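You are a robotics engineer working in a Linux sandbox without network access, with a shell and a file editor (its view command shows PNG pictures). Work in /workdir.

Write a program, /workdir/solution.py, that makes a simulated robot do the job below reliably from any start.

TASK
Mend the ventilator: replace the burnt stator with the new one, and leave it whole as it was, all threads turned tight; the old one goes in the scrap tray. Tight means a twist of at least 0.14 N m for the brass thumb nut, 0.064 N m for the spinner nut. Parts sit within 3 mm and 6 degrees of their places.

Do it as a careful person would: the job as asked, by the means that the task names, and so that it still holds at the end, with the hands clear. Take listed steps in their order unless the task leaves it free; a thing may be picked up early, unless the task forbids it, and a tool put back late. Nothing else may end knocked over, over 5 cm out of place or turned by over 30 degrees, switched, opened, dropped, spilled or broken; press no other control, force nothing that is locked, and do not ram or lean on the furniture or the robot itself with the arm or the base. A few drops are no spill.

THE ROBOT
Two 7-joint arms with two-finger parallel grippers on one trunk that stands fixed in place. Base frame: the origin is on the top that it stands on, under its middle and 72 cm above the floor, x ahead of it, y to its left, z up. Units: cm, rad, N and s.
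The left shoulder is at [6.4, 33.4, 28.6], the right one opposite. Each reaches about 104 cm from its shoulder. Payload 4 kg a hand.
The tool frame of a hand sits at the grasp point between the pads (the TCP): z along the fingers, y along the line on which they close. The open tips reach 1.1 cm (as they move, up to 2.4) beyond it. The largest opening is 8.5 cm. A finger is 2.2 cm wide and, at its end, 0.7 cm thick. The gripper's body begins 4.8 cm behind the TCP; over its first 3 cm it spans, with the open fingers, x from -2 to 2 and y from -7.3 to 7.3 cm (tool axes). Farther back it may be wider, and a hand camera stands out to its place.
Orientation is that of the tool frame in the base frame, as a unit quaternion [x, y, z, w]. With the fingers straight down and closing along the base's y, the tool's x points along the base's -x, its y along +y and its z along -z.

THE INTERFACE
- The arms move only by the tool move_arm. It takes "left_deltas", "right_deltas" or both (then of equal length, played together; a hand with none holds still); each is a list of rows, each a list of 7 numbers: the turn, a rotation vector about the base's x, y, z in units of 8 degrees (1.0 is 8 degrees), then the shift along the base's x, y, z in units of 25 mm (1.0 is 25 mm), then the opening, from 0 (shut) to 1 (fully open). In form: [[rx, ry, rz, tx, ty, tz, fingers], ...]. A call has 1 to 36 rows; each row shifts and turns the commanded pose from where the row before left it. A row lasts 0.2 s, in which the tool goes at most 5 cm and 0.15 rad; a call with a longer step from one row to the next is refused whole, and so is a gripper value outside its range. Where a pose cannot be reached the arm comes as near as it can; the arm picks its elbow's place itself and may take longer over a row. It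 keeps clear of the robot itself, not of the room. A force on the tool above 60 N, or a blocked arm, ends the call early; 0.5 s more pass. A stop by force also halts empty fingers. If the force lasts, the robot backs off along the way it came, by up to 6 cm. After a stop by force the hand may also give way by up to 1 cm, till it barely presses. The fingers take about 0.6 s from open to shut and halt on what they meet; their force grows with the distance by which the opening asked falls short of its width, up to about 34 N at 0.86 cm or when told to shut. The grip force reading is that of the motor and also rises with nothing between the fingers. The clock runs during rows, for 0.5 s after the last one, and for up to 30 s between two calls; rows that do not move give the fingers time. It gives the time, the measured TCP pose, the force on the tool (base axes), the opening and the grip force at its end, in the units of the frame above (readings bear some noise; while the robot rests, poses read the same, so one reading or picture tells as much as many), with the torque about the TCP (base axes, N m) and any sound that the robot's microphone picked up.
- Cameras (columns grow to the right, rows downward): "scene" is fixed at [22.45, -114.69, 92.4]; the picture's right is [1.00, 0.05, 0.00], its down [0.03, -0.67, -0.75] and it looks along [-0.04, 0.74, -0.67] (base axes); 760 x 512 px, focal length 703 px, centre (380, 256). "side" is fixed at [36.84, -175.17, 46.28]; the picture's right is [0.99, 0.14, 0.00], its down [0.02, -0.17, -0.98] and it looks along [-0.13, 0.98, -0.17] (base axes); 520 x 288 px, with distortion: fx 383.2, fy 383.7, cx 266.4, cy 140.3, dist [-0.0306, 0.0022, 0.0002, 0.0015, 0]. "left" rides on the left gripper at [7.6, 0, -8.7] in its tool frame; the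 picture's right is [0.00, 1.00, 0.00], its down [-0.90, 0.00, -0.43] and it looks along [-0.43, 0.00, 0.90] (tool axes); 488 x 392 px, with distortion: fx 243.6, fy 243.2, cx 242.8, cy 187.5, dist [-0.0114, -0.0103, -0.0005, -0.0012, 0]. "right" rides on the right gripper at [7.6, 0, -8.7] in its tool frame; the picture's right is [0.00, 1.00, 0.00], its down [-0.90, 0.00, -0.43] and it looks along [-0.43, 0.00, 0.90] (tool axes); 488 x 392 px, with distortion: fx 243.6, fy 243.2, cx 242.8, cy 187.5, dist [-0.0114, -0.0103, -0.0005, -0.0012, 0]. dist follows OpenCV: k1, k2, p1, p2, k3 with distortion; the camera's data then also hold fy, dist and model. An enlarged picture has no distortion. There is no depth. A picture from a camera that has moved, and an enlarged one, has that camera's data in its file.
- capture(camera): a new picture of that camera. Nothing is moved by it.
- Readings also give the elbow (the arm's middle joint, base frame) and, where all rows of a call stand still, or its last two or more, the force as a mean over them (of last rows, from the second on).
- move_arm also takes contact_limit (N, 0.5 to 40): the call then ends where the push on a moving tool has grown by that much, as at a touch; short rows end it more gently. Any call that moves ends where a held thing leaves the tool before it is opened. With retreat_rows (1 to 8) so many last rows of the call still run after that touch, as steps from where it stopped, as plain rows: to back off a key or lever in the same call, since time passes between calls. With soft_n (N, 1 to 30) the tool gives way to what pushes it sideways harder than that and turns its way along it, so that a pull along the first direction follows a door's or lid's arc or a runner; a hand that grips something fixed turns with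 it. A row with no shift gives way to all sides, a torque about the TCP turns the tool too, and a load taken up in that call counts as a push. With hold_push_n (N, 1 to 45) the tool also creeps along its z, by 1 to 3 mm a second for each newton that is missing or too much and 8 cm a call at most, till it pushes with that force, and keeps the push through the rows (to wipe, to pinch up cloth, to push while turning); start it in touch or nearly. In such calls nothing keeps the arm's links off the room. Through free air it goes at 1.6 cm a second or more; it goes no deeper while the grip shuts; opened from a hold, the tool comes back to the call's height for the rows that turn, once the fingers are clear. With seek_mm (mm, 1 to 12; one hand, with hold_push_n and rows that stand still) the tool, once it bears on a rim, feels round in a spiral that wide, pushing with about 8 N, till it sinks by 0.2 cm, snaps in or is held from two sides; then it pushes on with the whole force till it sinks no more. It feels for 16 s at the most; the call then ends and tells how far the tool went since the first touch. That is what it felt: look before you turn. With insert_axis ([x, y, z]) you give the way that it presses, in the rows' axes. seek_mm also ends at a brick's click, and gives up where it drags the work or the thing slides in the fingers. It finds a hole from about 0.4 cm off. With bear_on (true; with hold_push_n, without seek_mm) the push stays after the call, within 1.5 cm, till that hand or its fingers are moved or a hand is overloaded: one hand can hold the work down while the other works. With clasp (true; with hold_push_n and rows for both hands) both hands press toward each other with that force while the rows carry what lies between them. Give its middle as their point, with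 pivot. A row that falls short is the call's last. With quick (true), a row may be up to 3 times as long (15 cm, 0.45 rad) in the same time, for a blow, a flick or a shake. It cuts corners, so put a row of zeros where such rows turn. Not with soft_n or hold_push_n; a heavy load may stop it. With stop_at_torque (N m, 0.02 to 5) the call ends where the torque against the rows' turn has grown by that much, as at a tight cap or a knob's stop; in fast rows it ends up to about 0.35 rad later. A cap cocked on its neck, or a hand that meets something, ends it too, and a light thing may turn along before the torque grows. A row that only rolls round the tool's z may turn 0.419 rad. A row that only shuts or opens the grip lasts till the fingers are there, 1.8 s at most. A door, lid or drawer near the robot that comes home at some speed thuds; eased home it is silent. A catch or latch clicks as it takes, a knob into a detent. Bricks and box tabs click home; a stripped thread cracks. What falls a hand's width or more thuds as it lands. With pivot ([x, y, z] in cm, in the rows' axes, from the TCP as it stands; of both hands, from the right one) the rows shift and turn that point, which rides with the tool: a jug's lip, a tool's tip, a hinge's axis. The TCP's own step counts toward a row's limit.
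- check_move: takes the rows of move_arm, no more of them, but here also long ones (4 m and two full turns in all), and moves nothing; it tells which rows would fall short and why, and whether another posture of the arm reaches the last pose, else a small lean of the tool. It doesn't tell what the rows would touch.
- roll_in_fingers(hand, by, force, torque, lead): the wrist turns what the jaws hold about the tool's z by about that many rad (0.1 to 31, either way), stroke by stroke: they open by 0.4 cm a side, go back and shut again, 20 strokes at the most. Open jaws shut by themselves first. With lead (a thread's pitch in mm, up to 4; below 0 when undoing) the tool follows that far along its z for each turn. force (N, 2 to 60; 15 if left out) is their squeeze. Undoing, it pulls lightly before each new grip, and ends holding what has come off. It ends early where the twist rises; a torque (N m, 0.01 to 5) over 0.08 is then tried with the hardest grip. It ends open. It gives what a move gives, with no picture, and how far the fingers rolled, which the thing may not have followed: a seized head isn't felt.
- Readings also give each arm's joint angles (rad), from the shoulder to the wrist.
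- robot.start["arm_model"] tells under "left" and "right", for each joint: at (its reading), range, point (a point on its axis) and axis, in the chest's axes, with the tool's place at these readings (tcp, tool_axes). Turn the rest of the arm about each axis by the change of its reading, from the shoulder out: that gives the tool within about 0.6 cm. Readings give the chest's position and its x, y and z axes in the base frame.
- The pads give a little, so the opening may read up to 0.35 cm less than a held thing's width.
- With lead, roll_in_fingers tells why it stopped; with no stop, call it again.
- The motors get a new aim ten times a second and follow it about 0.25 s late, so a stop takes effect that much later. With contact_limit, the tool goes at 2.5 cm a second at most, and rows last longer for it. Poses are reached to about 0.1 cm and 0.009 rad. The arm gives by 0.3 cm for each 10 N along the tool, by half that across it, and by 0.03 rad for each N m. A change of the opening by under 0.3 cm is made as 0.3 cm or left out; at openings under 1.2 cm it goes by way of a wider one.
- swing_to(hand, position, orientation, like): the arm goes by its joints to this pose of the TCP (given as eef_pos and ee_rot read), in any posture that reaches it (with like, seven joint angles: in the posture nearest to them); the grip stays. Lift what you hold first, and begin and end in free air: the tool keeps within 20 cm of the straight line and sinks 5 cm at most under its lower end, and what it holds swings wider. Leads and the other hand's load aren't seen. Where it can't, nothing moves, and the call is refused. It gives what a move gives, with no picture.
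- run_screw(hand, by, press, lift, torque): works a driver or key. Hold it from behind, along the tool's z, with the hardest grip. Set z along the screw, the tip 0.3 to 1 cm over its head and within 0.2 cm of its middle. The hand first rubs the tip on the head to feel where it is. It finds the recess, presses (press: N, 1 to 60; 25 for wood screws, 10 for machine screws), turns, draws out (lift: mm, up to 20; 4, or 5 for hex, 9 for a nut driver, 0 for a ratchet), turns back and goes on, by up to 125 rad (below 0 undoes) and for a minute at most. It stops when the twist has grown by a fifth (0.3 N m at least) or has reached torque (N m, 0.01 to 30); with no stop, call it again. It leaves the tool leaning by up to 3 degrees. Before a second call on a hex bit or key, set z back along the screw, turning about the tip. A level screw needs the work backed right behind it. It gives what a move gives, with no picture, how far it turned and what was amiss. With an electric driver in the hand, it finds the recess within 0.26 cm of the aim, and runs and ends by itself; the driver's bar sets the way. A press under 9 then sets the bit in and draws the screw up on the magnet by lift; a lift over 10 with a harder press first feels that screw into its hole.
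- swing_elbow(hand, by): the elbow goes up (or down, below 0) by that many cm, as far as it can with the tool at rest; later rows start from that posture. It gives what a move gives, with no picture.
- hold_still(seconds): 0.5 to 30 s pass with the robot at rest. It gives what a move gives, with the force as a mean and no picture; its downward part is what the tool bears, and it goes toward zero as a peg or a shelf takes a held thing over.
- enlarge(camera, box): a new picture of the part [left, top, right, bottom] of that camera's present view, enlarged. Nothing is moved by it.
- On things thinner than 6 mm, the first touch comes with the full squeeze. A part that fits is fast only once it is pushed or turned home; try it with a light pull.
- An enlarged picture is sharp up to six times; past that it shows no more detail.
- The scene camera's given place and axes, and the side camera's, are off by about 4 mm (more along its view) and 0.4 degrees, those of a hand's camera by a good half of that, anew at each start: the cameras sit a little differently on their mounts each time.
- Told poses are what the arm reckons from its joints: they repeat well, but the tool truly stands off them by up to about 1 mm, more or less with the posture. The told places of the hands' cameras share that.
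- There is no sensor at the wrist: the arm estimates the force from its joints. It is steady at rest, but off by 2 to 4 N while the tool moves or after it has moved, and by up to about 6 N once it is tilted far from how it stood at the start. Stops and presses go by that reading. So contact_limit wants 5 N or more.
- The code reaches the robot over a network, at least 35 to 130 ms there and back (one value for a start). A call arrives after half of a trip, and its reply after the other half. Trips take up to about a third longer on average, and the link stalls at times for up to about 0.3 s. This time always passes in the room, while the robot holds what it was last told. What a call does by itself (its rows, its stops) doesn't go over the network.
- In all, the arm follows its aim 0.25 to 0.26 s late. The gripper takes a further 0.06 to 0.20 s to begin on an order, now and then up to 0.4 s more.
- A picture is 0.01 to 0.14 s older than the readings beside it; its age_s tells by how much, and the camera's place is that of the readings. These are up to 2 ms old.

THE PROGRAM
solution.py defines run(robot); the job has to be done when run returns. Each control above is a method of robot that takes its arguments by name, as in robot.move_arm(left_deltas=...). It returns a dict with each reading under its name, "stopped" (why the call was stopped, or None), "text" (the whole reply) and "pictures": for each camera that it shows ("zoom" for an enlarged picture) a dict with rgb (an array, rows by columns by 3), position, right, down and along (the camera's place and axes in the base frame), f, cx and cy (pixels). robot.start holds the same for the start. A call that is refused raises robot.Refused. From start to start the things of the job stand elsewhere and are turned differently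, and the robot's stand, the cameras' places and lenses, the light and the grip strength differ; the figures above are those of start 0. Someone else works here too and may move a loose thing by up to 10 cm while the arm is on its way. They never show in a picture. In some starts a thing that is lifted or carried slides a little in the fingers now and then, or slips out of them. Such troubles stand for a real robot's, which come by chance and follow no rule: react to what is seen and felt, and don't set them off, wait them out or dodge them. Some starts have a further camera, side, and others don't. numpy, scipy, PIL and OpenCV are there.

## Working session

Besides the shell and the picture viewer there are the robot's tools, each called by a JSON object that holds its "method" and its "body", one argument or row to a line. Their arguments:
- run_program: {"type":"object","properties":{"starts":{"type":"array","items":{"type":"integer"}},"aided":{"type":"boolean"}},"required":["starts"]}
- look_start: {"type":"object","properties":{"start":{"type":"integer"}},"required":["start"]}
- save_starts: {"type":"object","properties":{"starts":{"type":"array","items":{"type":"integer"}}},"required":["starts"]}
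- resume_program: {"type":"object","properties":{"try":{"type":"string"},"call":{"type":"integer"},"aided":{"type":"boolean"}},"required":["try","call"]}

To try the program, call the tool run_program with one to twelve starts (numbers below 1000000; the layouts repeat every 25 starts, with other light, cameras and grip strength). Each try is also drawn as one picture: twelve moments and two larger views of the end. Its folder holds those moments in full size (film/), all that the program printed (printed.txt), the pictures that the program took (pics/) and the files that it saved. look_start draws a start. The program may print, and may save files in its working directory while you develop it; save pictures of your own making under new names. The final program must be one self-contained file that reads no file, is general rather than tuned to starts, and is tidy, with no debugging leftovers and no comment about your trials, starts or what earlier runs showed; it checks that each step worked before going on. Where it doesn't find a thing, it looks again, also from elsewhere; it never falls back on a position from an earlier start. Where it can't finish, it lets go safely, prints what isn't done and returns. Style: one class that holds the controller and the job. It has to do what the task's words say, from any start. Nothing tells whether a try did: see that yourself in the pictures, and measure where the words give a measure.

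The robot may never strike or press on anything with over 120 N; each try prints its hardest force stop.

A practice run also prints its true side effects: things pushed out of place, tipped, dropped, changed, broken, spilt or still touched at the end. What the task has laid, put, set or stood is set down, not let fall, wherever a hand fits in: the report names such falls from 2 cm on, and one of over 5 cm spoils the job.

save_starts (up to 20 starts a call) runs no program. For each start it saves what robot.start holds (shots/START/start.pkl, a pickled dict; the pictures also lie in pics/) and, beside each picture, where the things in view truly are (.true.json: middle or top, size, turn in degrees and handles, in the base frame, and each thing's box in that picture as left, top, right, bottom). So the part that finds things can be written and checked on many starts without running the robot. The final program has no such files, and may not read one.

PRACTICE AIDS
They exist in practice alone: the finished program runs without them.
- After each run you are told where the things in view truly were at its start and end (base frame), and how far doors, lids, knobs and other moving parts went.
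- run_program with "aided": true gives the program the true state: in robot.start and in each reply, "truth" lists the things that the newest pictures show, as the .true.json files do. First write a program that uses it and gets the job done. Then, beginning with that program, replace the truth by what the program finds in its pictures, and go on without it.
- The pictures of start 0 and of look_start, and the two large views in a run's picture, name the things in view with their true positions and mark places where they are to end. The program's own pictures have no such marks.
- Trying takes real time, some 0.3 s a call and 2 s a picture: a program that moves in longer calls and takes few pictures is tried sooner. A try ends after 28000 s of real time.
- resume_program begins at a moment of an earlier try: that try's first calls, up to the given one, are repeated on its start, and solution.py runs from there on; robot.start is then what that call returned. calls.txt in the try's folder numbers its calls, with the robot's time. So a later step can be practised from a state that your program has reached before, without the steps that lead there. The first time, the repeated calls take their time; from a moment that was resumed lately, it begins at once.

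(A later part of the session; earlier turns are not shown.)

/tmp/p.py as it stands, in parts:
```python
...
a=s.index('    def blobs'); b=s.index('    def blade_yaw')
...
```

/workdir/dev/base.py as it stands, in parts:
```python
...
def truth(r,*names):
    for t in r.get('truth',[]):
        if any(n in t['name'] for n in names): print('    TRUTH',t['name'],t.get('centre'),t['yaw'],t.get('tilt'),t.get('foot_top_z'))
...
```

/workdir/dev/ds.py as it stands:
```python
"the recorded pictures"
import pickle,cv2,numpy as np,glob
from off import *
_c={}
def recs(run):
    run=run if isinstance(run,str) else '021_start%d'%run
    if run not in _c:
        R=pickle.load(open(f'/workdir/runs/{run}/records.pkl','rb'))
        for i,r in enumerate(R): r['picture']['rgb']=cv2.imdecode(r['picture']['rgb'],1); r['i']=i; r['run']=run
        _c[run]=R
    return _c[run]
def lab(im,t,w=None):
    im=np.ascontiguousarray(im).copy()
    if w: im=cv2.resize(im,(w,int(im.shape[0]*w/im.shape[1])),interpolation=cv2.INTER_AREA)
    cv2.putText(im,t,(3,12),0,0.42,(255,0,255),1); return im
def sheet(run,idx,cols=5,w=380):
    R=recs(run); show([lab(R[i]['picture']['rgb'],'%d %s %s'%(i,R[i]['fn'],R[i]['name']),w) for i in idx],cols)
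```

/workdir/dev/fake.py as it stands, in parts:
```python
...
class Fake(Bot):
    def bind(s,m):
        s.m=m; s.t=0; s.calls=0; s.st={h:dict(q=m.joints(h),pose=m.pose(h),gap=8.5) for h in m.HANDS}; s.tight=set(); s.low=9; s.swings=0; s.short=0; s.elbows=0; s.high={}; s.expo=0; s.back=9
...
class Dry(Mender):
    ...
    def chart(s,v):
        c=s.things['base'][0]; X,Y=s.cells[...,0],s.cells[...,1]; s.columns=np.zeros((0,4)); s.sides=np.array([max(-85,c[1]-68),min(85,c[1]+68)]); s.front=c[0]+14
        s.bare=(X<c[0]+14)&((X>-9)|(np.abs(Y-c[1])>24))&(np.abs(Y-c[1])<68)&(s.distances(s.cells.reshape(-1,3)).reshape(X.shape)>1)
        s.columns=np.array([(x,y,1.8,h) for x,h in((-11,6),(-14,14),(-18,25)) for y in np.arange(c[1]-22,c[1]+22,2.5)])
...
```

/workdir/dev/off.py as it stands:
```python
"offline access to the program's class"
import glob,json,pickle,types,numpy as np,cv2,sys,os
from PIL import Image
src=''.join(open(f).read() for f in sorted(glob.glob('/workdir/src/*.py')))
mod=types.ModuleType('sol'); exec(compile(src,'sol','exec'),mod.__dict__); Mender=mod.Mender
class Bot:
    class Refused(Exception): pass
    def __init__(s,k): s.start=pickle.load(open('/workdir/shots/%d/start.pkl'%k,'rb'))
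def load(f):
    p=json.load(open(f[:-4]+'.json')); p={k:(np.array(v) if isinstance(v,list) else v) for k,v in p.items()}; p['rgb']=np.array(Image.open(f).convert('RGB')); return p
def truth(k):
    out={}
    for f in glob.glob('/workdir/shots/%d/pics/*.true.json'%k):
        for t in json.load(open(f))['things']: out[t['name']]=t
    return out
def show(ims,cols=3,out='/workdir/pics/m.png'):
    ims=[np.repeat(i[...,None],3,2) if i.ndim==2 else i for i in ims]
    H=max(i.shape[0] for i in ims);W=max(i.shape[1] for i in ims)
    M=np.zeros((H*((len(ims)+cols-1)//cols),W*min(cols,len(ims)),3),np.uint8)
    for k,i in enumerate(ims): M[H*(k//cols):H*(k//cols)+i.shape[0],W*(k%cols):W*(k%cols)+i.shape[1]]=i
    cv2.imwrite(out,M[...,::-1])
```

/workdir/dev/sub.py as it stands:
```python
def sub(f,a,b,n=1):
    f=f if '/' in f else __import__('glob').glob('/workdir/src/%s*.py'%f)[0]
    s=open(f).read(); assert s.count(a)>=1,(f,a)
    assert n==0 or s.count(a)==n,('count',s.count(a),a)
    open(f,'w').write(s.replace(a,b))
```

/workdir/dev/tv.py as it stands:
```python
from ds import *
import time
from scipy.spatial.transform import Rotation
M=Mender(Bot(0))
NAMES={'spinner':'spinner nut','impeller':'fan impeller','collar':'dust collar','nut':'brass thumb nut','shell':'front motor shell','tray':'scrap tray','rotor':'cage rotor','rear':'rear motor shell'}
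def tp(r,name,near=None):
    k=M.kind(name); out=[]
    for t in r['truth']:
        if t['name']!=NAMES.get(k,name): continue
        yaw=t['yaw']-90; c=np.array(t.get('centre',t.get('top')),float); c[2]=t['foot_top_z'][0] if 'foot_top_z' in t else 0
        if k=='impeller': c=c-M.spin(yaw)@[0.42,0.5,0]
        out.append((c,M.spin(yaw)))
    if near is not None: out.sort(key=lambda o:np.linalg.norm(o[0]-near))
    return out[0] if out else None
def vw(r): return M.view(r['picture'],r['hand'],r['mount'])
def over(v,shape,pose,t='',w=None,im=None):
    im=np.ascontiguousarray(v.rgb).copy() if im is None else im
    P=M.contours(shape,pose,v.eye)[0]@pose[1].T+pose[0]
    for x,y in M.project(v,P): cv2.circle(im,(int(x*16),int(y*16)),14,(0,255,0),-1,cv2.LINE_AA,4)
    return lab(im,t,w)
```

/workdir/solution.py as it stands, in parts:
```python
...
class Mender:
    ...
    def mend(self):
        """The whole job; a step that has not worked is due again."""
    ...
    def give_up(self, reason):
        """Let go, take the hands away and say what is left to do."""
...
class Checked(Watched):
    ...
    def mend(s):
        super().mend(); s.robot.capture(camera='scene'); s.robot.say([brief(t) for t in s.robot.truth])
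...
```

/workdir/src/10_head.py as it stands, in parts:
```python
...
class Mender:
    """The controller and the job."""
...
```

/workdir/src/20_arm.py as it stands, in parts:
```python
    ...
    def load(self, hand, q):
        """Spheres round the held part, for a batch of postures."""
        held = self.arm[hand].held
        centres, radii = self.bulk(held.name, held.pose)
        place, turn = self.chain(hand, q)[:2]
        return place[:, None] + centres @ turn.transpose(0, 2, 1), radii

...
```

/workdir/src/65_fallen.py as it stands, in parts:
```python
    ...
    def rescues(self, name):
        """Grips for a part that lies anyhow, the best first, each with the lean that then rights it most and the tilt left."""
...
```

{"method": "run_program", "body": {
  "starts": [1176,1175,1183],
  "aided": true
}}

```text
start 1176: the program ran to its end; ended at 1262 s after 776 calls; force stops 0; side effects: none; picture: runs/040_start1176/film.png
truly, at the start (base frame, cm): rear motor shell middle [14.2, -10.0, 5.0], turned 90.0 degrees; new stator middle [5.0, -21.4, 2.2], turned 107.0 degrees; front motor shell middle [14.2, -10.0, 7.0], turned 90.0 degrees; fan impeller middle [14.6, -9.5, 12.1], turned 90.0 degrees; dust collar middle [14.2, -10.0, 9.5], turned 90.0 degrees; brass thumb nut middle [17.1, -13.0, 8.3], turned 90.0 degrees; brass thumb nut middle [11.2, -7.1, 8.3], turned 90.0 degrees; spinner nut middle [14.2, -10.0, 15.0], turned 90.0 degrees; burnt stator middle [14.2, -10.0, 4.3], turned 90.0 degrees; scrap tray top [15.7, 19.0, 0.4], turned -90.0 degrees
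truly, at the end (base frame, cm): rear motor shell middle [14.2, -10.0, 5.0], turned 90.0 degrees; new stator middle [5.0, -21.4, 2.2], turned 107.0 degrees; cage rotor middle [14.2, -10.0, 7.6], turned 118.0 degrees; front motor shell middle [19.6, -31.0, 1.8], turned 105.0 degrees; fan impeller middle [-6.0, 19.5, 1.7], turned -49.0 degrees; dust collar middle [18.0, 3.4, 0.7], turned 90.0 degrees; brass thumb nut middle [15.0, -22.2, 0.9], turned -76.0 degrees; brass thumb nut middle [1.5, -11.6, 0.9], turned -169.0 degrees; spinner nut middle [-3.0, -13.2, 1.2], turned -73.0 degrees; burnt stator middle [14.1, -9.9, 4.3], turned 90.0 degrees; scrap tray top [15.7, 19.0, 0.4], turned -90.0 degrees
] -90.0
[566 943s] put_aside left ([19.5, -35.5, 0.0], -90.0)
[566 943s] set_down left [19.5, -35.5, 0.0] -90.0
[570 953s] lose shell
[574 960s] lose shell
[575 960s] LOST shell ['front mot [20.9, -35.6, 3.7] y-179 t90']
[575 960s] regain shell
[575 960s] search shell
[600 990s]    guesses shell [[21.1, -34.8, 4.4], [21.1, -51.3, 15.2], [24.6, -19.7, 12.8]] recs to 61
[600 990s] examine shell [21.13, -34.82, 4.4]
[628 1017s]       free fit 4 views [20.9, -35.53, 3.76] tilt 90 toward -89 a 0.56 cpu 74
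[628 1017s]    examined shell True ([20.9, -35.53, 3.76], 90, None) lost TRUE ['front mot [20.9, -35.6, 3.7] y-179 t90'] rec 69
[628 1017s] nudge right ([24.21, -28.65, 2.77], [[0.66, 0.34, -0.66], [0.24, -0.94, -0.24], [-0.71, 0.0, -0.71]]) [-1.04, -3.86, 0.0]
[639 1064s] LOST shell ['front mot [20.1, -35.7, 3.6] y172 t90']
[639 1064s] regain shell
[639 1064s] search shell
[660 1086s]    guesses shell [[20.3, -34.9, 4.4], [21.6, -49.6, 15.2], [25.5, -18.0, 12.8]] recs to 73
[660 1086s] examine shell [20.28, -34.87, 4.4]
[688 1112s]       free fit 4 views [20.03, -35.66, 3.67] tilt 90 toward -98 a 0.52 cpu 63
[688 1112s]    examined shell True ([20.03, -35.66, 3.67], 90, None) lost TRUE ['front mot [20.1, -35.7, 3.6] y172 t90'] rec 81
[688 1112s] stand_up shell right yaw 84.0 lean -60 -> 30 left 0 width 7.36 rating -5.3 to [19.5, -31.0, 0.0] 24.0
[702 1160s] put_aside right ([19.5, -31.0, 0.0], 24.0)
[702 1160s] set_down right [19.5, -31.0, 0.0] 24.0
[710 1170s] lose shell
[714 1177s] lose shell
[715 1177s] LOST shell ['front mot [19.6, -31.0, 1.8] y105 t0']
[715 1177s] regain shell
[715 1177s] search shell
[739 1200s]    guesses shell [[19.9, -30.9, 2.0], [-6.6, -22.6, 3.2], [25.9, -46.0, 15.2]] recs to 85
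[739 1200s] examine shell [19.86, -30.86, 2.0]
[769 1229s]       free fit 4 views [19.57, -31.0, 1.8] tilt 0 toward 0 a 0.61 cpu 19
[769 1229s]    examined shell True ([19.57, -31.0, 1.8], 0, 0.61) stands TRUE ['front mot [19.6, -31.0, 1.8] y105 t0'] rec 93
[769 1229s] withdraw
[774 1258s] swing right
[776 1262s] ['rear moto [14.2, -10.0, 5.0] y90 t0', 'new stato [5.0, -21.4, 2.2] y107 t0', 'cage roto [14.2, -10.0, 7.6] y118 t0', 'front mot [19.6, -31.0, 1.8] y105 t0', 'fan impel [-6.0, 19.5, 1.7] y-49 t0', 'dust coll [18.0, 3.4, 0.7] y90 t0', 'brass thu [15.0, -22.2, 0.9] y-76 t0', 'brass thu [1.5, -11.6, 0.9] y-169 t0', 'spinner n [-3.0, -13.2, 1.2] y-73 t0', 'burnt sta [14.1, -9.9, 4.3] y90 t0', 'scrap tra [15.7, 19.0, 0.4] y-90 tNone']
[776 1262s] DONE

start 1175: the program ran to its end; ended at 1105 s after 689 calls; force stops 0; side effects: none; picture: runs/040_start1175/film.png
truly, at the start (base frame, cm): rear motor shell middle [19.2, -25.0, 5.0], turned 90.0 degrees; new stator middle [6.7, -45.2, 2.2], turned 171.0 degrees; front motor shell middle [19.2, -25.0, 7.0], turned 90.0 degrees; fan impeller middle [19.6, -24.5, 12.1], turned 90.0 degrees; dust collar middle [19.2, -25.0, 9.5], turned 90.0 degrees; brass thumb nut middle [22.1, -27.9, 8.3], turned 90.0 degrees; brass thumb nut middle [16.3, -22.1, 8.3], turned 90.0 degrees; spinner nut middle [19.2, -25.0, 15.0], turned 90.0 degrees; burnt stator middle [19.2, -25.0, 4.3], turned 90.0 degrees; scrap tray top [20.7, 4.0, 0.4], turned -90.0 degrees; scrap tray middle [20.7, 4.0, 1.3], turned 90.0 degrees
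truly, at the end (base frame, cm): rear motor shell middle [19.2, -24.9, 5.0], turned 90.0 degrees; new stator middle [6.7, -45.2, 2.2], turned 171.0 degrees; cage rotor middle [19.2, -24.9, 7.6], turned 121.0 degrees; front motor shell middle [13.6, -9.9, 1.8], turned 48.0 degrees; fan impeller middle [-0.1, -18.4, 1.7], turned 138.0 degrees; dust collar middle [21.1, -14.5, 0.7], turned 91.0 degrees; brass thumb nut middle [21.1, -7.0, 0.9], turned -91.0 degrees; brass thumb nut middle [22.6, -37.0, 0.9], turned -3.0 degrees; spinner nut middle [24.1, -9.9, 1.2], turned -6.0 degrees; burnt stator middle [19.2, -24.9, 4.3], turned 90.0 degrees; scrap tray top [20.7, 4.0, 0.4], turned -90.0 degrees
82 783s] lose shell
[483 783s] LOST shell ['front mot [14.5, -58.2, 1.8] y-86 t180']
[483 783s] regain shell
[483 783s] search shell
[500 802s]    guesses shell [[14.2, -58.1, 2.0], [32.9, -78.1, 14.0], [32.0, -61.6, 16.4]] recs to 48
[500 802s] examine shell [14.22, -58.13, 2.0]
[524 828s]       free fit 4 views [14.48, -58.08, 1.77] tilt 179 toward 131 a 0.65 cpu 73
[524 828s]    examined shell True ([14.48, -58.08, 1.77], 179, None) lost TRUE ['front mot [14.5, -58.2, 1.8] y-86 t180'] rec 56
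[524 828s] stand_up shell right yaw 276.0 lean 45 -> -46 left 90 width 7.36 rating -10.4 to [24.0, -47.5, 0.0] 216.0
[534 874s] put_aside right ([24.0, -47.5, 0.0], 216.0)
[534 874s] set_down right [24.0, -47.5, 0.0] 216.0
[541 884s] lose shell
[545 892s] lose shell
[546 892s] LOST shell ['front mot [23.3, -46.4, 3.7] y126 t90']
[546 892s] regain shell
[546 892s] search shell
[569 914s]    guesses shell [[23.8, -45.6, 2.0], [18.6, -20.4, 0.8], [-16.1, -36.5, 2.0]] recs to 60
[569 914s] examine shell [23.78, -45.57, 2.0]
[593 940s]       free fit 4 views [23.27, -46.31, 3.69] tilt 90 toward -145 a 0.57 cpu 61
[593 940s]    examined shell True ([23.27, -46.31, 3.69], 90, None) lost TRUE ['front mot [23.3, -46.4, 3.7] y126 t90'] rec 68
[593 940s] stand_up shell right yaw 36.0 lean -60 -> 30 left 0 width 7.36 rating -8.8 to [13.5, -10.0, 0.0] 36.0
[606 985s] put_aside right ([13.5, -10.0, 0.0], 36.0)
[606 985s] set_down right [13.5, -10.0, 0.0] 36.0
[618 1000s] lose shell
[622 1006s] lose shell
[623 1006s] LOST shell ['front mot [13.6, -9.9, 1.8] y48 t0']
[623 1006s] regain shell
[623 1006s] search shell
[627 1011s] swing right
[655 1046s]    guesses shell [[13.8, -9.7, 0.8], [19.8, -26.1, 2.0], [1.6, -1.9, 0.8]] recs to 72
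[655 1046s] examine shell [13.77, -9.67, 0.8]
[682 1076s]       free fit 4 views [13.65, -9.91, 1.8] tilt 0 toward 0 a 0.65 cpu 15
[682 1076s]    examined shell True ([13.64, -9.91, 1.8], 0, 0.68) stands TRUE ['front mot [13.6, -9.9, 1.8] y48 t0'] rec 80
[682 1076s] withdraw
[687 1104s] swing left
[689 1105s] ['rear moto [19.2, -24.9, 5.0] y90 t0', 'new stato [6.7, -45.2, 2.2] y171 t0', 'cage roto [19.2, -24.9, 7.6] y121 t0', 'front mot [13.6, -9.9, 1.8] y48 t0', 'fan impel [-0.1, -18.4, 1.7] y138 t0', 'dust coll [21.1, -14.5, 0.7] y91 t0', 'brass thu [21.1, -7.0, 0.9] y-91 t0', 'brass thu [22.6, -37.0, 0.9] y-3 t0', 'spinner n [24.1, -9.9, 1.2] y-6 t0', 'burnt sta [19.2, -24.9, 4.3] y90 t0', 'scrap tra [20.7, 4.0, 0.4] y-90 tNone']
[689 1105s] DONE

start 1183: the program ran to its end; ended at 1538 s after 900 calls; force stops 0; side effects: none; picture: runs/040_start1183/film.png
truly, at the start (base frame, cm): rear motor shell middle [14.2, -10.0, 5.0], turned 90.0 degrees; new stator middle [18.9, -30.2, 2.2], turned 135.0 degrees; cage rotor middle [14.2, -10.0, 7.6], turned 90.0 degrees; front motor shell middle [14.2, -10.0, 7.0], turned 90.0 degrees; fan impeller middle [14.6, -9.5, 12.1], turned 90.0 degrees; dust collar middle [14.2, -10.0, 9.5], turned 90.0 degrees; brass thumb nut middle [17.1, -13.0, 8.3], turned 90.0 degrees; brass thumb nut middle [11.2, -7.1, 8.3], turned 90.0 degrees; spinner nut middle [14.2, -10.0, 15.0], turned 90.0 degrees; burnt stator middle [14.2, -10.0, 4.3], turned 90.0 degrees; scrap tray top [15.7, 19.0, 0.4], turned -90.0 degrees
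truly, at the end (base frame, cm): rear motor shell middle [14.2, -10.0, 5.0], turned 90.0 degrees; new stator middle [18.9, -30.2, 2.2], turned 135.0 degrees; cage rotor middle [14.2, -9.9, 7.6], turned 117.0 degrees; front motor shell middle [17.9, -47.8, 3.7], turned -21.0 degrees; fan impeller middle [-5.7, 20.7, 1.7], turned 100.0 degrees; dust collar middle [13.6, -22.0, 0.7], turned 120.0 degrees; brass thumb nut middle [15.0, 3.5, 0.9], turned -64.0 degrees; brass thumb nut middle [3.0, -11.5, 0.9], turned -106.0 degrees; spinner nut middle [21.0, 6.5, 1.2], turned -26.0 degrees; burnt stator middle [14.1, -10.0, 4.3], turned 91.0 degrees; scrap tray top [15.7, 19.0, 0.4], turned -90.0 degrees
 1408s] examine shell [17.69, -48.17, 2.0]
[848 1437s]       free fit 4 views [17.86, -47.78, 3.67] tilt 90 toward 69 a 0.55 cpu 79
[848 1437s]    examined shell True ([17.86, -47.78, 3.67], 90, None) lost TRUE ['front mot [17.9, -47.8, 3.7] y-21 t90'] rec 116
[848 1437s] nudge right ([21.55, -40.77, 2.43], [[-0.47, -0.34, -0.81], [-0.17, 0.94, -0.3], [0.87, 0.0, -0.5]]) [-1.04, -3.86, 0.0]
[858 1490s] LOST shell ['front mot [17.9, -47.8, 3.7] y-21 t90']
[858 1490s] regain shell
[858 1490s] search shell
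[881 1516s]    guesses shell [[17.5, -48.2, 2.0], [-10.2, -33.9, 0.8], [16.6, -74.2, 6.8]] recs to 120
[881 1516s] examine shell [17.49, -48.17, 2.0]
[901 1538s] FAILED KeyError('call cap')
           ~~~~~~~~~~~~^^^^^^^^^^^^^
  File "solution.py", line 2044, in examine
    s.ctx=('fallen',name,(point,np.eye(3))); r=super().examine(name,point); p=s.things[name]
                                               ~~~~~~~~~~~~~~~^^^^^^^^^^^^
  File "solution.py", line 1997, in wrapper
    s.robot.say(_n,*map(fmt,a)); r=_f(s,*a,**k)
                                   ~~^^^^^^^^^^
  File "solution.py", line 1441, in examine
    views = [self.zoom(hand, point, max(looks.field, 0.8 * part.radius) + 0.5) for _ in self.tour(hand, poses)]
                                                                                        ~~~~~~~~~^^^^^^^^^^^^^
  File "solution.py", line 1038, in tour
    self.travel(hand, pose, self.FULL_GAP)
    ~~~~~~~~~~~^^^^^^^^^^^^^^^^^^^^^^^^^^^
  File "solution.py", line 2057, in travel
    try: return super().travel(h,goal,gap)
                ~~~~~~~~~~~~~~^^^^^^^^^^^^
  File "solution.py", line 559, in travel
    if not self.follow(hand, leg, narrow, goal if leg is legs[-1] else None):
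           ~~~~~~~~~~~^^^^^^^^^^^^^^^^^^^^^^^^^^^^^^^^^^^^^^^^^^^^^^^^^^^^^^
  File "solution.py", line 538, in follow
    if not (self.reaches(hand, stretch) and self.glide(hand, *stretch, gap=gap, stride=4.9)):
                                            ~~~~~~~~~~^^^^^^^^^^^^^^^^^^^^^^^^^^^^^^^^^^^^^
  File "solution.py", line 454, in glide
    return self.play(hand, steps, **options)
           ~~~~~~~~~^^^^^^^^^^^^^^^^^^^^^^^^
  File "solution.py", line 403, in play
    self.now = self.robot.move_arm(**self.rows(hand, chunk), **options)
               ~~~~~~~~~~~~~~~~~~~^^^^^^^^^^^^^^^^^^^^^^^^^^^^^^^^^^^^^
  File "solution.py", line 1953, in call
    if s.n>CAP: raise KeyError('call cap')
                ^^^^^^^^^^^^^^^^^^^^^^^^^^
KeyError: 'call cap'
```

```bash
cd /workdir; grep -n "examined\|stand_up\|nudge\|failed\|BLOCKED\| park " runs/040_start1183/printed.txt | cut -c1-230 | tail -22
```

```text
19:[203 324s] park spinner
26:[230 353s] park impeller
34:[274 408s] park collar
46:[358 576s] park first nut
57:[426 721s] park second nut
64:[450 747s] park shell
72:[477 785s] stand_up shell left yaw 174.0 lean -60 -> 45 left 95 width 7.36 rating -6.3 to [16.5, -47.5, 0.0] 54.0
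84:[562 909s]    examined shell True ([17.76, -44.62, 1.78], 180, None) lost TRUE ['front mot [17.8, -44.6, 1.8] y-29 t180'] rec 56
85:[562 909s] stand_up shell right yaw 330.0 lean 45 -> -45 left 90 width 7.36 rating -10.1 to [13.5, -47.5, 0.0] 420.0
96:[628 1021s]    examined shell True ([16.26, -49.08, 3.65], 90, None) lost TRUE ['front mot [16.3, -49.1, 3.7] y-31 t90'] rec 68
97:[628 1021s] nudge right ([9.68, -52.47, 2.77], [[-0.12, -0.98, 0.12], [-0.7, 0.17, 0.7], [-0.71, 0.0, -0.71]]) [5.8, 1.55, 0.0]
104:[686 1127s]    examined shell True ([16.76, -48.66, 3.68], 90, None) lost TRUE ['front mot [16.8, -48.7, 3.7] y-39 t90'] rec 80
105:[686 1127s] nudge right ([10.78, -52.06, 2.77], [[0.12, -0.98, -0.12], [-0.7, -0.17, 0.7], [-0.71, 0.0, -0.71]]) [5.8, 1.55, 0.0]
112:[739 1230s]    examined shell True ([17.88, -47.77, 3.73], 90, None) lost TRUE ['front mot [17.9, -47.8, 3.7] y-21 t90'] rec 92
113:[739 1230s] nudge right ([21.69, -41.49, 2.43], [[-0.5, 0.0, -0.87], [0.0, 1.0, 0.0], [0.87, 0.0, -0.5]]) [-1.04, -3.86, 0.0]
120:[795 1334s]    examined shell True ([17.88, -47.77, 3.67], 90, None) lost TRUE ['front mot [17.9, -47.8, 3.7] y-21 t90'] rec 104
121:[795 1334s] nudge right ([22.87, -42.14, 2.77], [[0.71, 0.0, -0.71], [0.0, -1.0, 0.0], [-0.71, 0.0, -0.71]]) [-2.0, -3.46, 0.0]
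128:[848 1437s]    examined shell True ([17.86, -47.78, 3.67], 90, None) lost TRUE ['front mot [17.9, -47.8, 3.7] y-21 t90'] rec 116
129:[848 1437s] nudge right ([21.55, -40.77, 2.43], [[-0.47, -0.34, -0.81], [-0.17, 0.94, -0.3], [0.87, 0.0, -0.5]]) [-1.04, -3.86, 0.0]
```

```bash
cd /workdir/dev && cat > t49.py <<'E'
from tv import *
import pickle
run='040_start1183'; C=pickle.load(open('../runs/%s/chart.pkl'%run,'rb')); m=Mender(Bot(0))
for k,v in C.items(): setattr(m,k,v)
m.lost=['shell']; p=m.things['shell']; print(p[0],p[1].round(2))
for holds in (Mender.HOLDS['shell'],[(2.8,2.12,range(0,180,3),35)],[(2.8,2.12,range(0,180,3),50)]):
    Mender.HOLDS['shell']=holds; r=m.rescues('shell'); print(len(r),[(g.hand,g.yaw,round(g.lean),round(g.left),round(g.rating,1)) for g in r[:4]])
E
python3 t49.py
```

```text
[ 17.21417914 -49.45592474   3.6705419 ] [[-0.59  0.72  0.36]
 [ 0.23 -0.28  0.93]
 [ 0.77  0.63 -0.  ]]
0 []
9 [('left', np.float64(246.0), 30, 0, np.float64(-5.6)), ('left', np.float64(240.0), 30, 0, np.float64(-6.1)), ('right', np.float64(246.0), 30, 0, np.float64(-6.3)), ('left', np.float64(252.0), 30, 0, np.float64(-6.6))]
21 [('left', np.float64(246.0), 45, 0, np.float64(-3.1)), ('left', np.float64(252.0), 45, 0, np.float64(-3.1)), ('left', np.float64(66.0), -45, 0, np.float64(-4.7)), ('left', np.float64(240.0), 45, 0, np.float64(-5.1))]
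```

```bash
cd /workdir/dev && python3 - <<'E'
from sub import sub
sub('10','"shell": [(2.9, 2.12, range(0, 180, 3), 20),','"shell": [(2.8, 2.12, range(0, 180, 3), 35),')
sub('65','''            cost = left / 12 + askew / 3 + abs(lean) / 40 + np.abs(final) / 60 + 3.0 * ((left > 95.0) | (not sides))
''','''            cost = (left / 12 + askew / 3 + abs(lean) / 40 + np.abs(final) / 60
                    + 3.0 * ((left > 95.0) | (not sides)) + 5.0 * (beyond < 0.05))
''')
E
python3 lint.py; cat allfake.sh; tail -40 fake.py; sh allfake.sh | tail -30
```

```text
undefined set()
unused set()
longest 137 lines 1937
cd /workdir; A=${1:-0}; (OMP_NUM_THREADS=1 python3 dev/fake.py $(seq $A $((A+12))) > /tmp/a.txt 2>&1 & OMP_NUM_THREADS=1 python3 dev/fake.py $(seq $((A+13)) $((A+24))) > /tmp/b.txt 2>&1; wait); cat /tmp/a.txt /tmp/b.txt | sed 's/  calib views [a-z]* [0-9]*;//g; s/swings.*expo/expo/; s/ 8\([a-zA-Z]\)/ \1/g; s/, 2.2\]/]/' | cut -c1-330
        if s.stands_well(n): s.lost.remove(n)
        return True
    def make_room(s,n,o):
        r=super().make_room(n,o); s.takes.append('8ROOM'+r[0][:3]); return r
    def inspect_held(s,h): return True
    def inspect_seat(s,h,n): return True
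    def travel(s,h,goal,gap=None):
        try: return super().travel(h,goal,gap)
        except s.Blocked:
            s.takes.append('BLK8')
            if s.verbose:
                w=s.now[h+'_finger_gap'] if s.arm[h].held or gap is None else gap
                q,ok=s.postures(h,goal[0][None],goal[1][None])
                print('\n  NOWAY',h,s.arm[h].aim[0].round(1),round(s.hand_yaw(h)),'->',goal[0].round(1),round(s.yaw(goal)+180),s.joints(h).round(2),q.round(2),ok)
                if ok[0]: print(s.clearance(h,s.waypoints(h,goal),w).round(1))
                (c,r),(l,t)=s.body(h,q,w); rb=np.vstack([s.MAST,s.spheres(s.other(h))]); co=s.obstacles()
                print('\n    goal: cols',s.above(c,r,co),'robot',s.apart(c,r,rb),'links',s.apart(l,t,rb),'mast',s.apart(l,t,s.MAST),'other q',s.joints(s.other(h)).round(2))
                if s.arm[h].held: print('     load',s.above(*s.load(h,q),co),s.apart(*s.load(h,q),rb))
            raise
    def stroke(s,n):
        k=super().stroke(n)
        if k.lean or np.ptp(k.rolls)<90: s.takes.append('8stroke(%d,%d,%d)'%(k.yaw,k.lean,np.ptp(k.rolls)))
        return k
    def take(s,n,h,lean,yaw):
        if s.verbose: print('\n  take',n,h,lean,round(yaw),s.things[n][0].round(1),end='')
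        s.takes.append('%s:%s%s'%(n[:3]+n[-2:],h[0],lean or '')); return super().take(n,h,lean,yaw)
    def set_down(s,h,p,yaw):
        n=s.arm[h].held.name
        if n in('impeller','shell') or s.within_edges(p)<8: s.takes.append('8%s%s%d(%d,%d)e%.0f'%(n[:3],h[0],s.arm[h].held.lean,p[0],p[1],s.within_edges(p)))
        return super().set_down(h,p,yaw)
if __name__=='__main__':
    Dry.verbose='-v' in sys.argv
    for k in [int(a) for a in sys.argv[1:] if a!='-v']:
        t0=time.time(); b=Fake(k%25); m=Dry(b); b.bind(m); m.T=truth(k%25); m.takes=[]; m.moved=set(); m.rng=k>=25 and np.random.default_rng(k)
        print(k,m.T['burnt stator']['centre'][:2],m.T.get('new stator',{}).get('centre'),end='')
        try: m.mend(); res='ok'
        except Exception as e:
            res='FAIL '+repr(e)
            if not isinstance(e,(RuntimeError,m.Blocked)) or Dry.verbose: traceback.print_exc()
        print(' ->',res,'t',round(b.t),'calls',b.calls,'swings',b.swings,'short',b.short,'elbows',b.elbows,'back',round(b.back),'expo',round(b.expo),{n[:5]:round(z) for n,z in b.high.items() if z>16.5},'cpu',round(time.time()-t0),'takes',len(m.takes),' '.join(t for t in m.takes if 'or:' in t or '8' in t),flush=True)
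0 [19.2, -25.0] [6.7, -45.2] -> ok t 1114 calls 645 expo 221 {} cpu 20 takes 16 imper:l-18 impl-18(25,-44)e8 shel0(1,-19)e32 buror:r-60 newor:r-60 imper:l-18
1 [14.2, -10.0] [5.0, -21.4] -> ok t 1158 calls 685 expo 261 {} cpu 17 takes 16 impr0(16,-59)e12 shel0(19,-31)e9 buror:r-60 newor:r-47
2 [19.2, -15.0] [17.6, -30.2] -> ok t 1139 calls 662 expo 242 {} cpu 23 takes 16 impr0(21,-56)e12 shel0(0,-16)e33 buror:r-60 newor:r-60
3 [19.2, 25.0] [1.8, 12.5] -> ok t 1230 calls 691 expo 335 {'spinn': 22} cpu 21 takes 21 impr0(24,5)e9 stroke(-45,6,84) sher0(25,-13)e8 buror:l-60 ROOMcol newor:r newor:l-60 stroke(-45,6,84)
4 [14.2, -10.0] [-2.8, -12.8] -> ok t 1181 calls 688 expo 253 {} cpu 17 takes 17 spil0(21,6)e7 impr0(16,-59)e12 shel0(19,-29)e9 buror:r-60 newor:l-60
5 [19.2, -25.0] [18.1, -44.1] -> ok t 1152 calls 655 expo 307 {} cpu 21 takes 16 imper:l-18 impl-18(22,24)e11 shel0(1,-19)e32 buror:r-60 newor:r-60 imper:l-18
6 [19.2, 25.0] [17.4, 8.5] -> ok t 1137 calls 632 expo 263 {} cpu 16 takes 19 impr0(1,18)e32 colr0(27,14)e6 stroke(-45,6,84) sher0(21,-10)e12 buror:l-60 newor:l-60 stroke(-45,6,84)
7 [14.2, -10.0] [2.8, -21.0] -> ok t 1149 calls 682 expo 244 {} cpu 18 takes 16 impr0(16,-59)e12 shel0(21,-31)e7 buror:r-60 newor:l-47
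8 [14.2, -10.0] [18.9, -30.2] -> ok t 1195 calls 685 expo 300 {'new s': 17} cpu 20 takes 17 spil0(21,6)e7 impr0(16,-59)e12 shel0(0,-14)e28 buror:r-60 newor:r-60
9 [9.2, -15.0] [-6.2, -40.8] -> ok t 1188 calls 690 expo 379 {'impel': 17} cpu 25 takes 17 spil0(18,0)e5 imper:r-18 impr-18(-10,21)e32 shel0(19,-31)e4 buror:r-60 newor:r-60 imper:r-18
10 [19.2, -15.0] [10.3, -43.9] -> ok t 1131 calls 663 expo 273 {} cpu 18 takes 16 impr0(21,-62)e12 shel0(0,-16)e33 buror:r-60 newor:r-60
11 [19.2, -15.0] [19.1, -34.1] -> ok t 1143 calls 664 expo 298 {'new s': 17} cpu 16 takes 16 impr0(22,-55)e11 shel0(0,-16)e33 buror:r-60 newor:r-60
12 [19.2, -25.0] [21.3, -54.1] -> ok t 1139 calls 652 expo 299 {} cpu 17 takes 16 imper:l-18 impl-18(22,24)e11 shel0(4,-19)e29 buror:r-60 newor:r-60 imper:l-18
13 [19.2, -15.0] [16.9, -41.5] -> ok t 1139 calls 678 expo 276 {'impel': 18} cpu 19 takes 16 impr0(-7,20)e33 shel0(0,-16)e33 buror:r-60 newor:r-60
14 [19.2, -25.0] [12.4, -45.9] -> ok t 1147 calls 653 expo 300 {} cpu 21 takes 16 imper:l-18 impl-18(22,24)e11 shel0(1,-19)e32 buror:r-60 newor:r-60 imper:l-18
15 [19.2, -15.0] [18.3, -35.2] -> ok t 1152 calls 666 expo 309 {'new s': 17} cpu 19 takes 16 impr0(21,-56)e12 shel0(0,-16)e33 buror:r-60 newor:r-60
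16 [14.2, -10.0] [22.6, -39.3] -> ok t 1189 calls 683 expo 279 {} cpu 22 takes 16 impr0(16,-59)e12 shel0(0,-14)e28 buror:r-60 newor:r-60
17 [19.2, -25.0] [23.2, -63.0] -> ok t 1125 calls 644 expo 270 {} cpu 21 takes 16 imper:l-18 impl-18(21,-44)e12 shel0(1,-19)e32 buror:r-60 newor:r-60 imper:l-18
18 [19.2, -25.0] [25.1, -40.3] -> ok t 1123 calls 649 expo 256 {} cpu 21 takes 16 imper:l-18 impl-18(22,24)e11 shel0(0,-19)e33 buror:r-60 newor:r-60 imper:l-18
19 [19.2, 25.0] [0.5, 16.2] -> ok t 1200 calls 662 expo 260 {} cpu 15 takes 19 impr0(22,6)e11 stroke(-45,6,84) sher0(25,-11)e8 buror:l-60 newor:r newor:l-47 stroke(-45,6,84)
20 [19.2, -25.0] [22.1, -51.2] -> ok t 1144 calls 658 expo 294 {} cpu 19 takes 16 imper:l-18 impl-18(22,24)e11 shel0(4,-19)e29 buror:r-60 newor:r-60 imper:l-18
21 [19.2, -15.0] [26.6, -29.2] -> ok t 1137 calls 665 expo 241 {} cpu 18 takes 16 impr0(22,-55)e11 shel0(0,-16)e33 buror:r-60 newor:r-60
22 [19.2, -25.0] [19.5, -46.5] -> ok t 1144 calls 654 expo 321 {'new s': 17} cpu 19 takes 16 imper:l-18 impl-18(22,24)e11 shel0(1,-19)e32 buror:r-60 newor:r-60 imper:l-18
23 [14.2, -10.0] [21.7, -28.2] -> ok t 1150 calls 677 expo 252 {} cpu 19 takes 17 spil0(21,6)e7 impr0(16,-59)e12 shel0(0,-14)e28 buror:r-60 newor:r-60
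24 [19.2, 25.0] [4.3, 10.7] -> ok t 1210 calls 676 expo 383 {'new s': 20} cpu 23 takes 20 impr0(24,3)e9 stroke(-45,6,84) sher0(-1,23)e35 buror:l-60 newor:r newr0(27,-14)e6 newor:r-60 stroke(-45,6,84)
```

```bash
cd /workdir/dev && cat > t50.py <<'E'
from fake import *
for fn,nth in (('wind',1),('insert',1),('set_down',2),('tighten',3),('survey',1)):
    b=Fake(2); m=Dry(b); b.bind(m); m.T=truth(2); m.takes=[]; m.moved=set(); m.rng=False; Dry.verbose=False; n=[0]; f=getattr(m,fn)
    def boom(*a,f=f,n=n,nth=nth):
        n[0]+=1
        if n[0]>=nth: raise RuntimeError('injected at '+fn)
        return f(*a)
    setattr(m,fn,boom)
    try: m.mend()
    except Exception as e: m.give_up(e)
    print('   ',{h:(a.aim[0].round(0).tolist(),a.held) for h,a in m.arm.items()})
E
python3 t50.py; cd ..; cat src/*.py > solution.py; python3 -m pyflakes solution.py; grep -n -i "truth\|pickle\|open(\|start [0-9]\|debug" solution.py
```

```text
  calib views right 7;  calib views left 11;Stopped: injected at wind. Still to do: put the burnt stator in the tray, fit the new stator, fit the shell, fit the second nut, tighten the second nut, fit the first nut, tighten the first nut, fit the collar, fit the impeller, fit the spinner, tighten the spinner.
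    {'left': ([38.0, 55.0, 32.0], None), 'right': ([38.0, -55.0, 32.0], None)}
  calib views right 7;  calib views left 11;Stopped: injected at insert. Still to do: fit the new stator, fit the shell, fit the second nut, tighten the second nut, fit the first nut, tighten the first nut, fit the collar, fit the impeller, fit the spinner, tighten the spinner.
    {'left': ([38.0, 55.0, 32.0], None), 'right': ([38.0, -55.0, 32.0], None)}
  calib views right 7;  calib views left 11;Stopped: injected at set_down. Still to do: put the burnt stator in the tray, fit the new stator, fit the shell, fit the second nut, tighten the second nut, fit the first nut, tighten the first nut, fit the collar, fit the impeller, fit the spinner, tighten the spinner.
    {'left': ([38.0, 55.0, 32.0], None), 'right': ([38.0, -55.0, 32.0], None)}
  calib views right 7;  calib views left 11;Stopped: injected at tighten. Still to do: tighten the spinner.
    {'left': ([38.0, 55.0, 32.0], None), 'right': ([38.0, -55.0, 32.0], None)}
Stopped: injected at survey. Still to do: put the burnt stator in the tray, fit the new stator, fit the shell, fit the second nut, tighten the second nut, fit the first nut, tighten the first nut, fit the collar, fit the impeller, fit the spinner, tighten the spinner.
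    {'left': ([38.0, 55.0, 32.0], None), 'right': ([38.0, -55.0, 32.0], None)}
python3.13: No module named pyflakes
```

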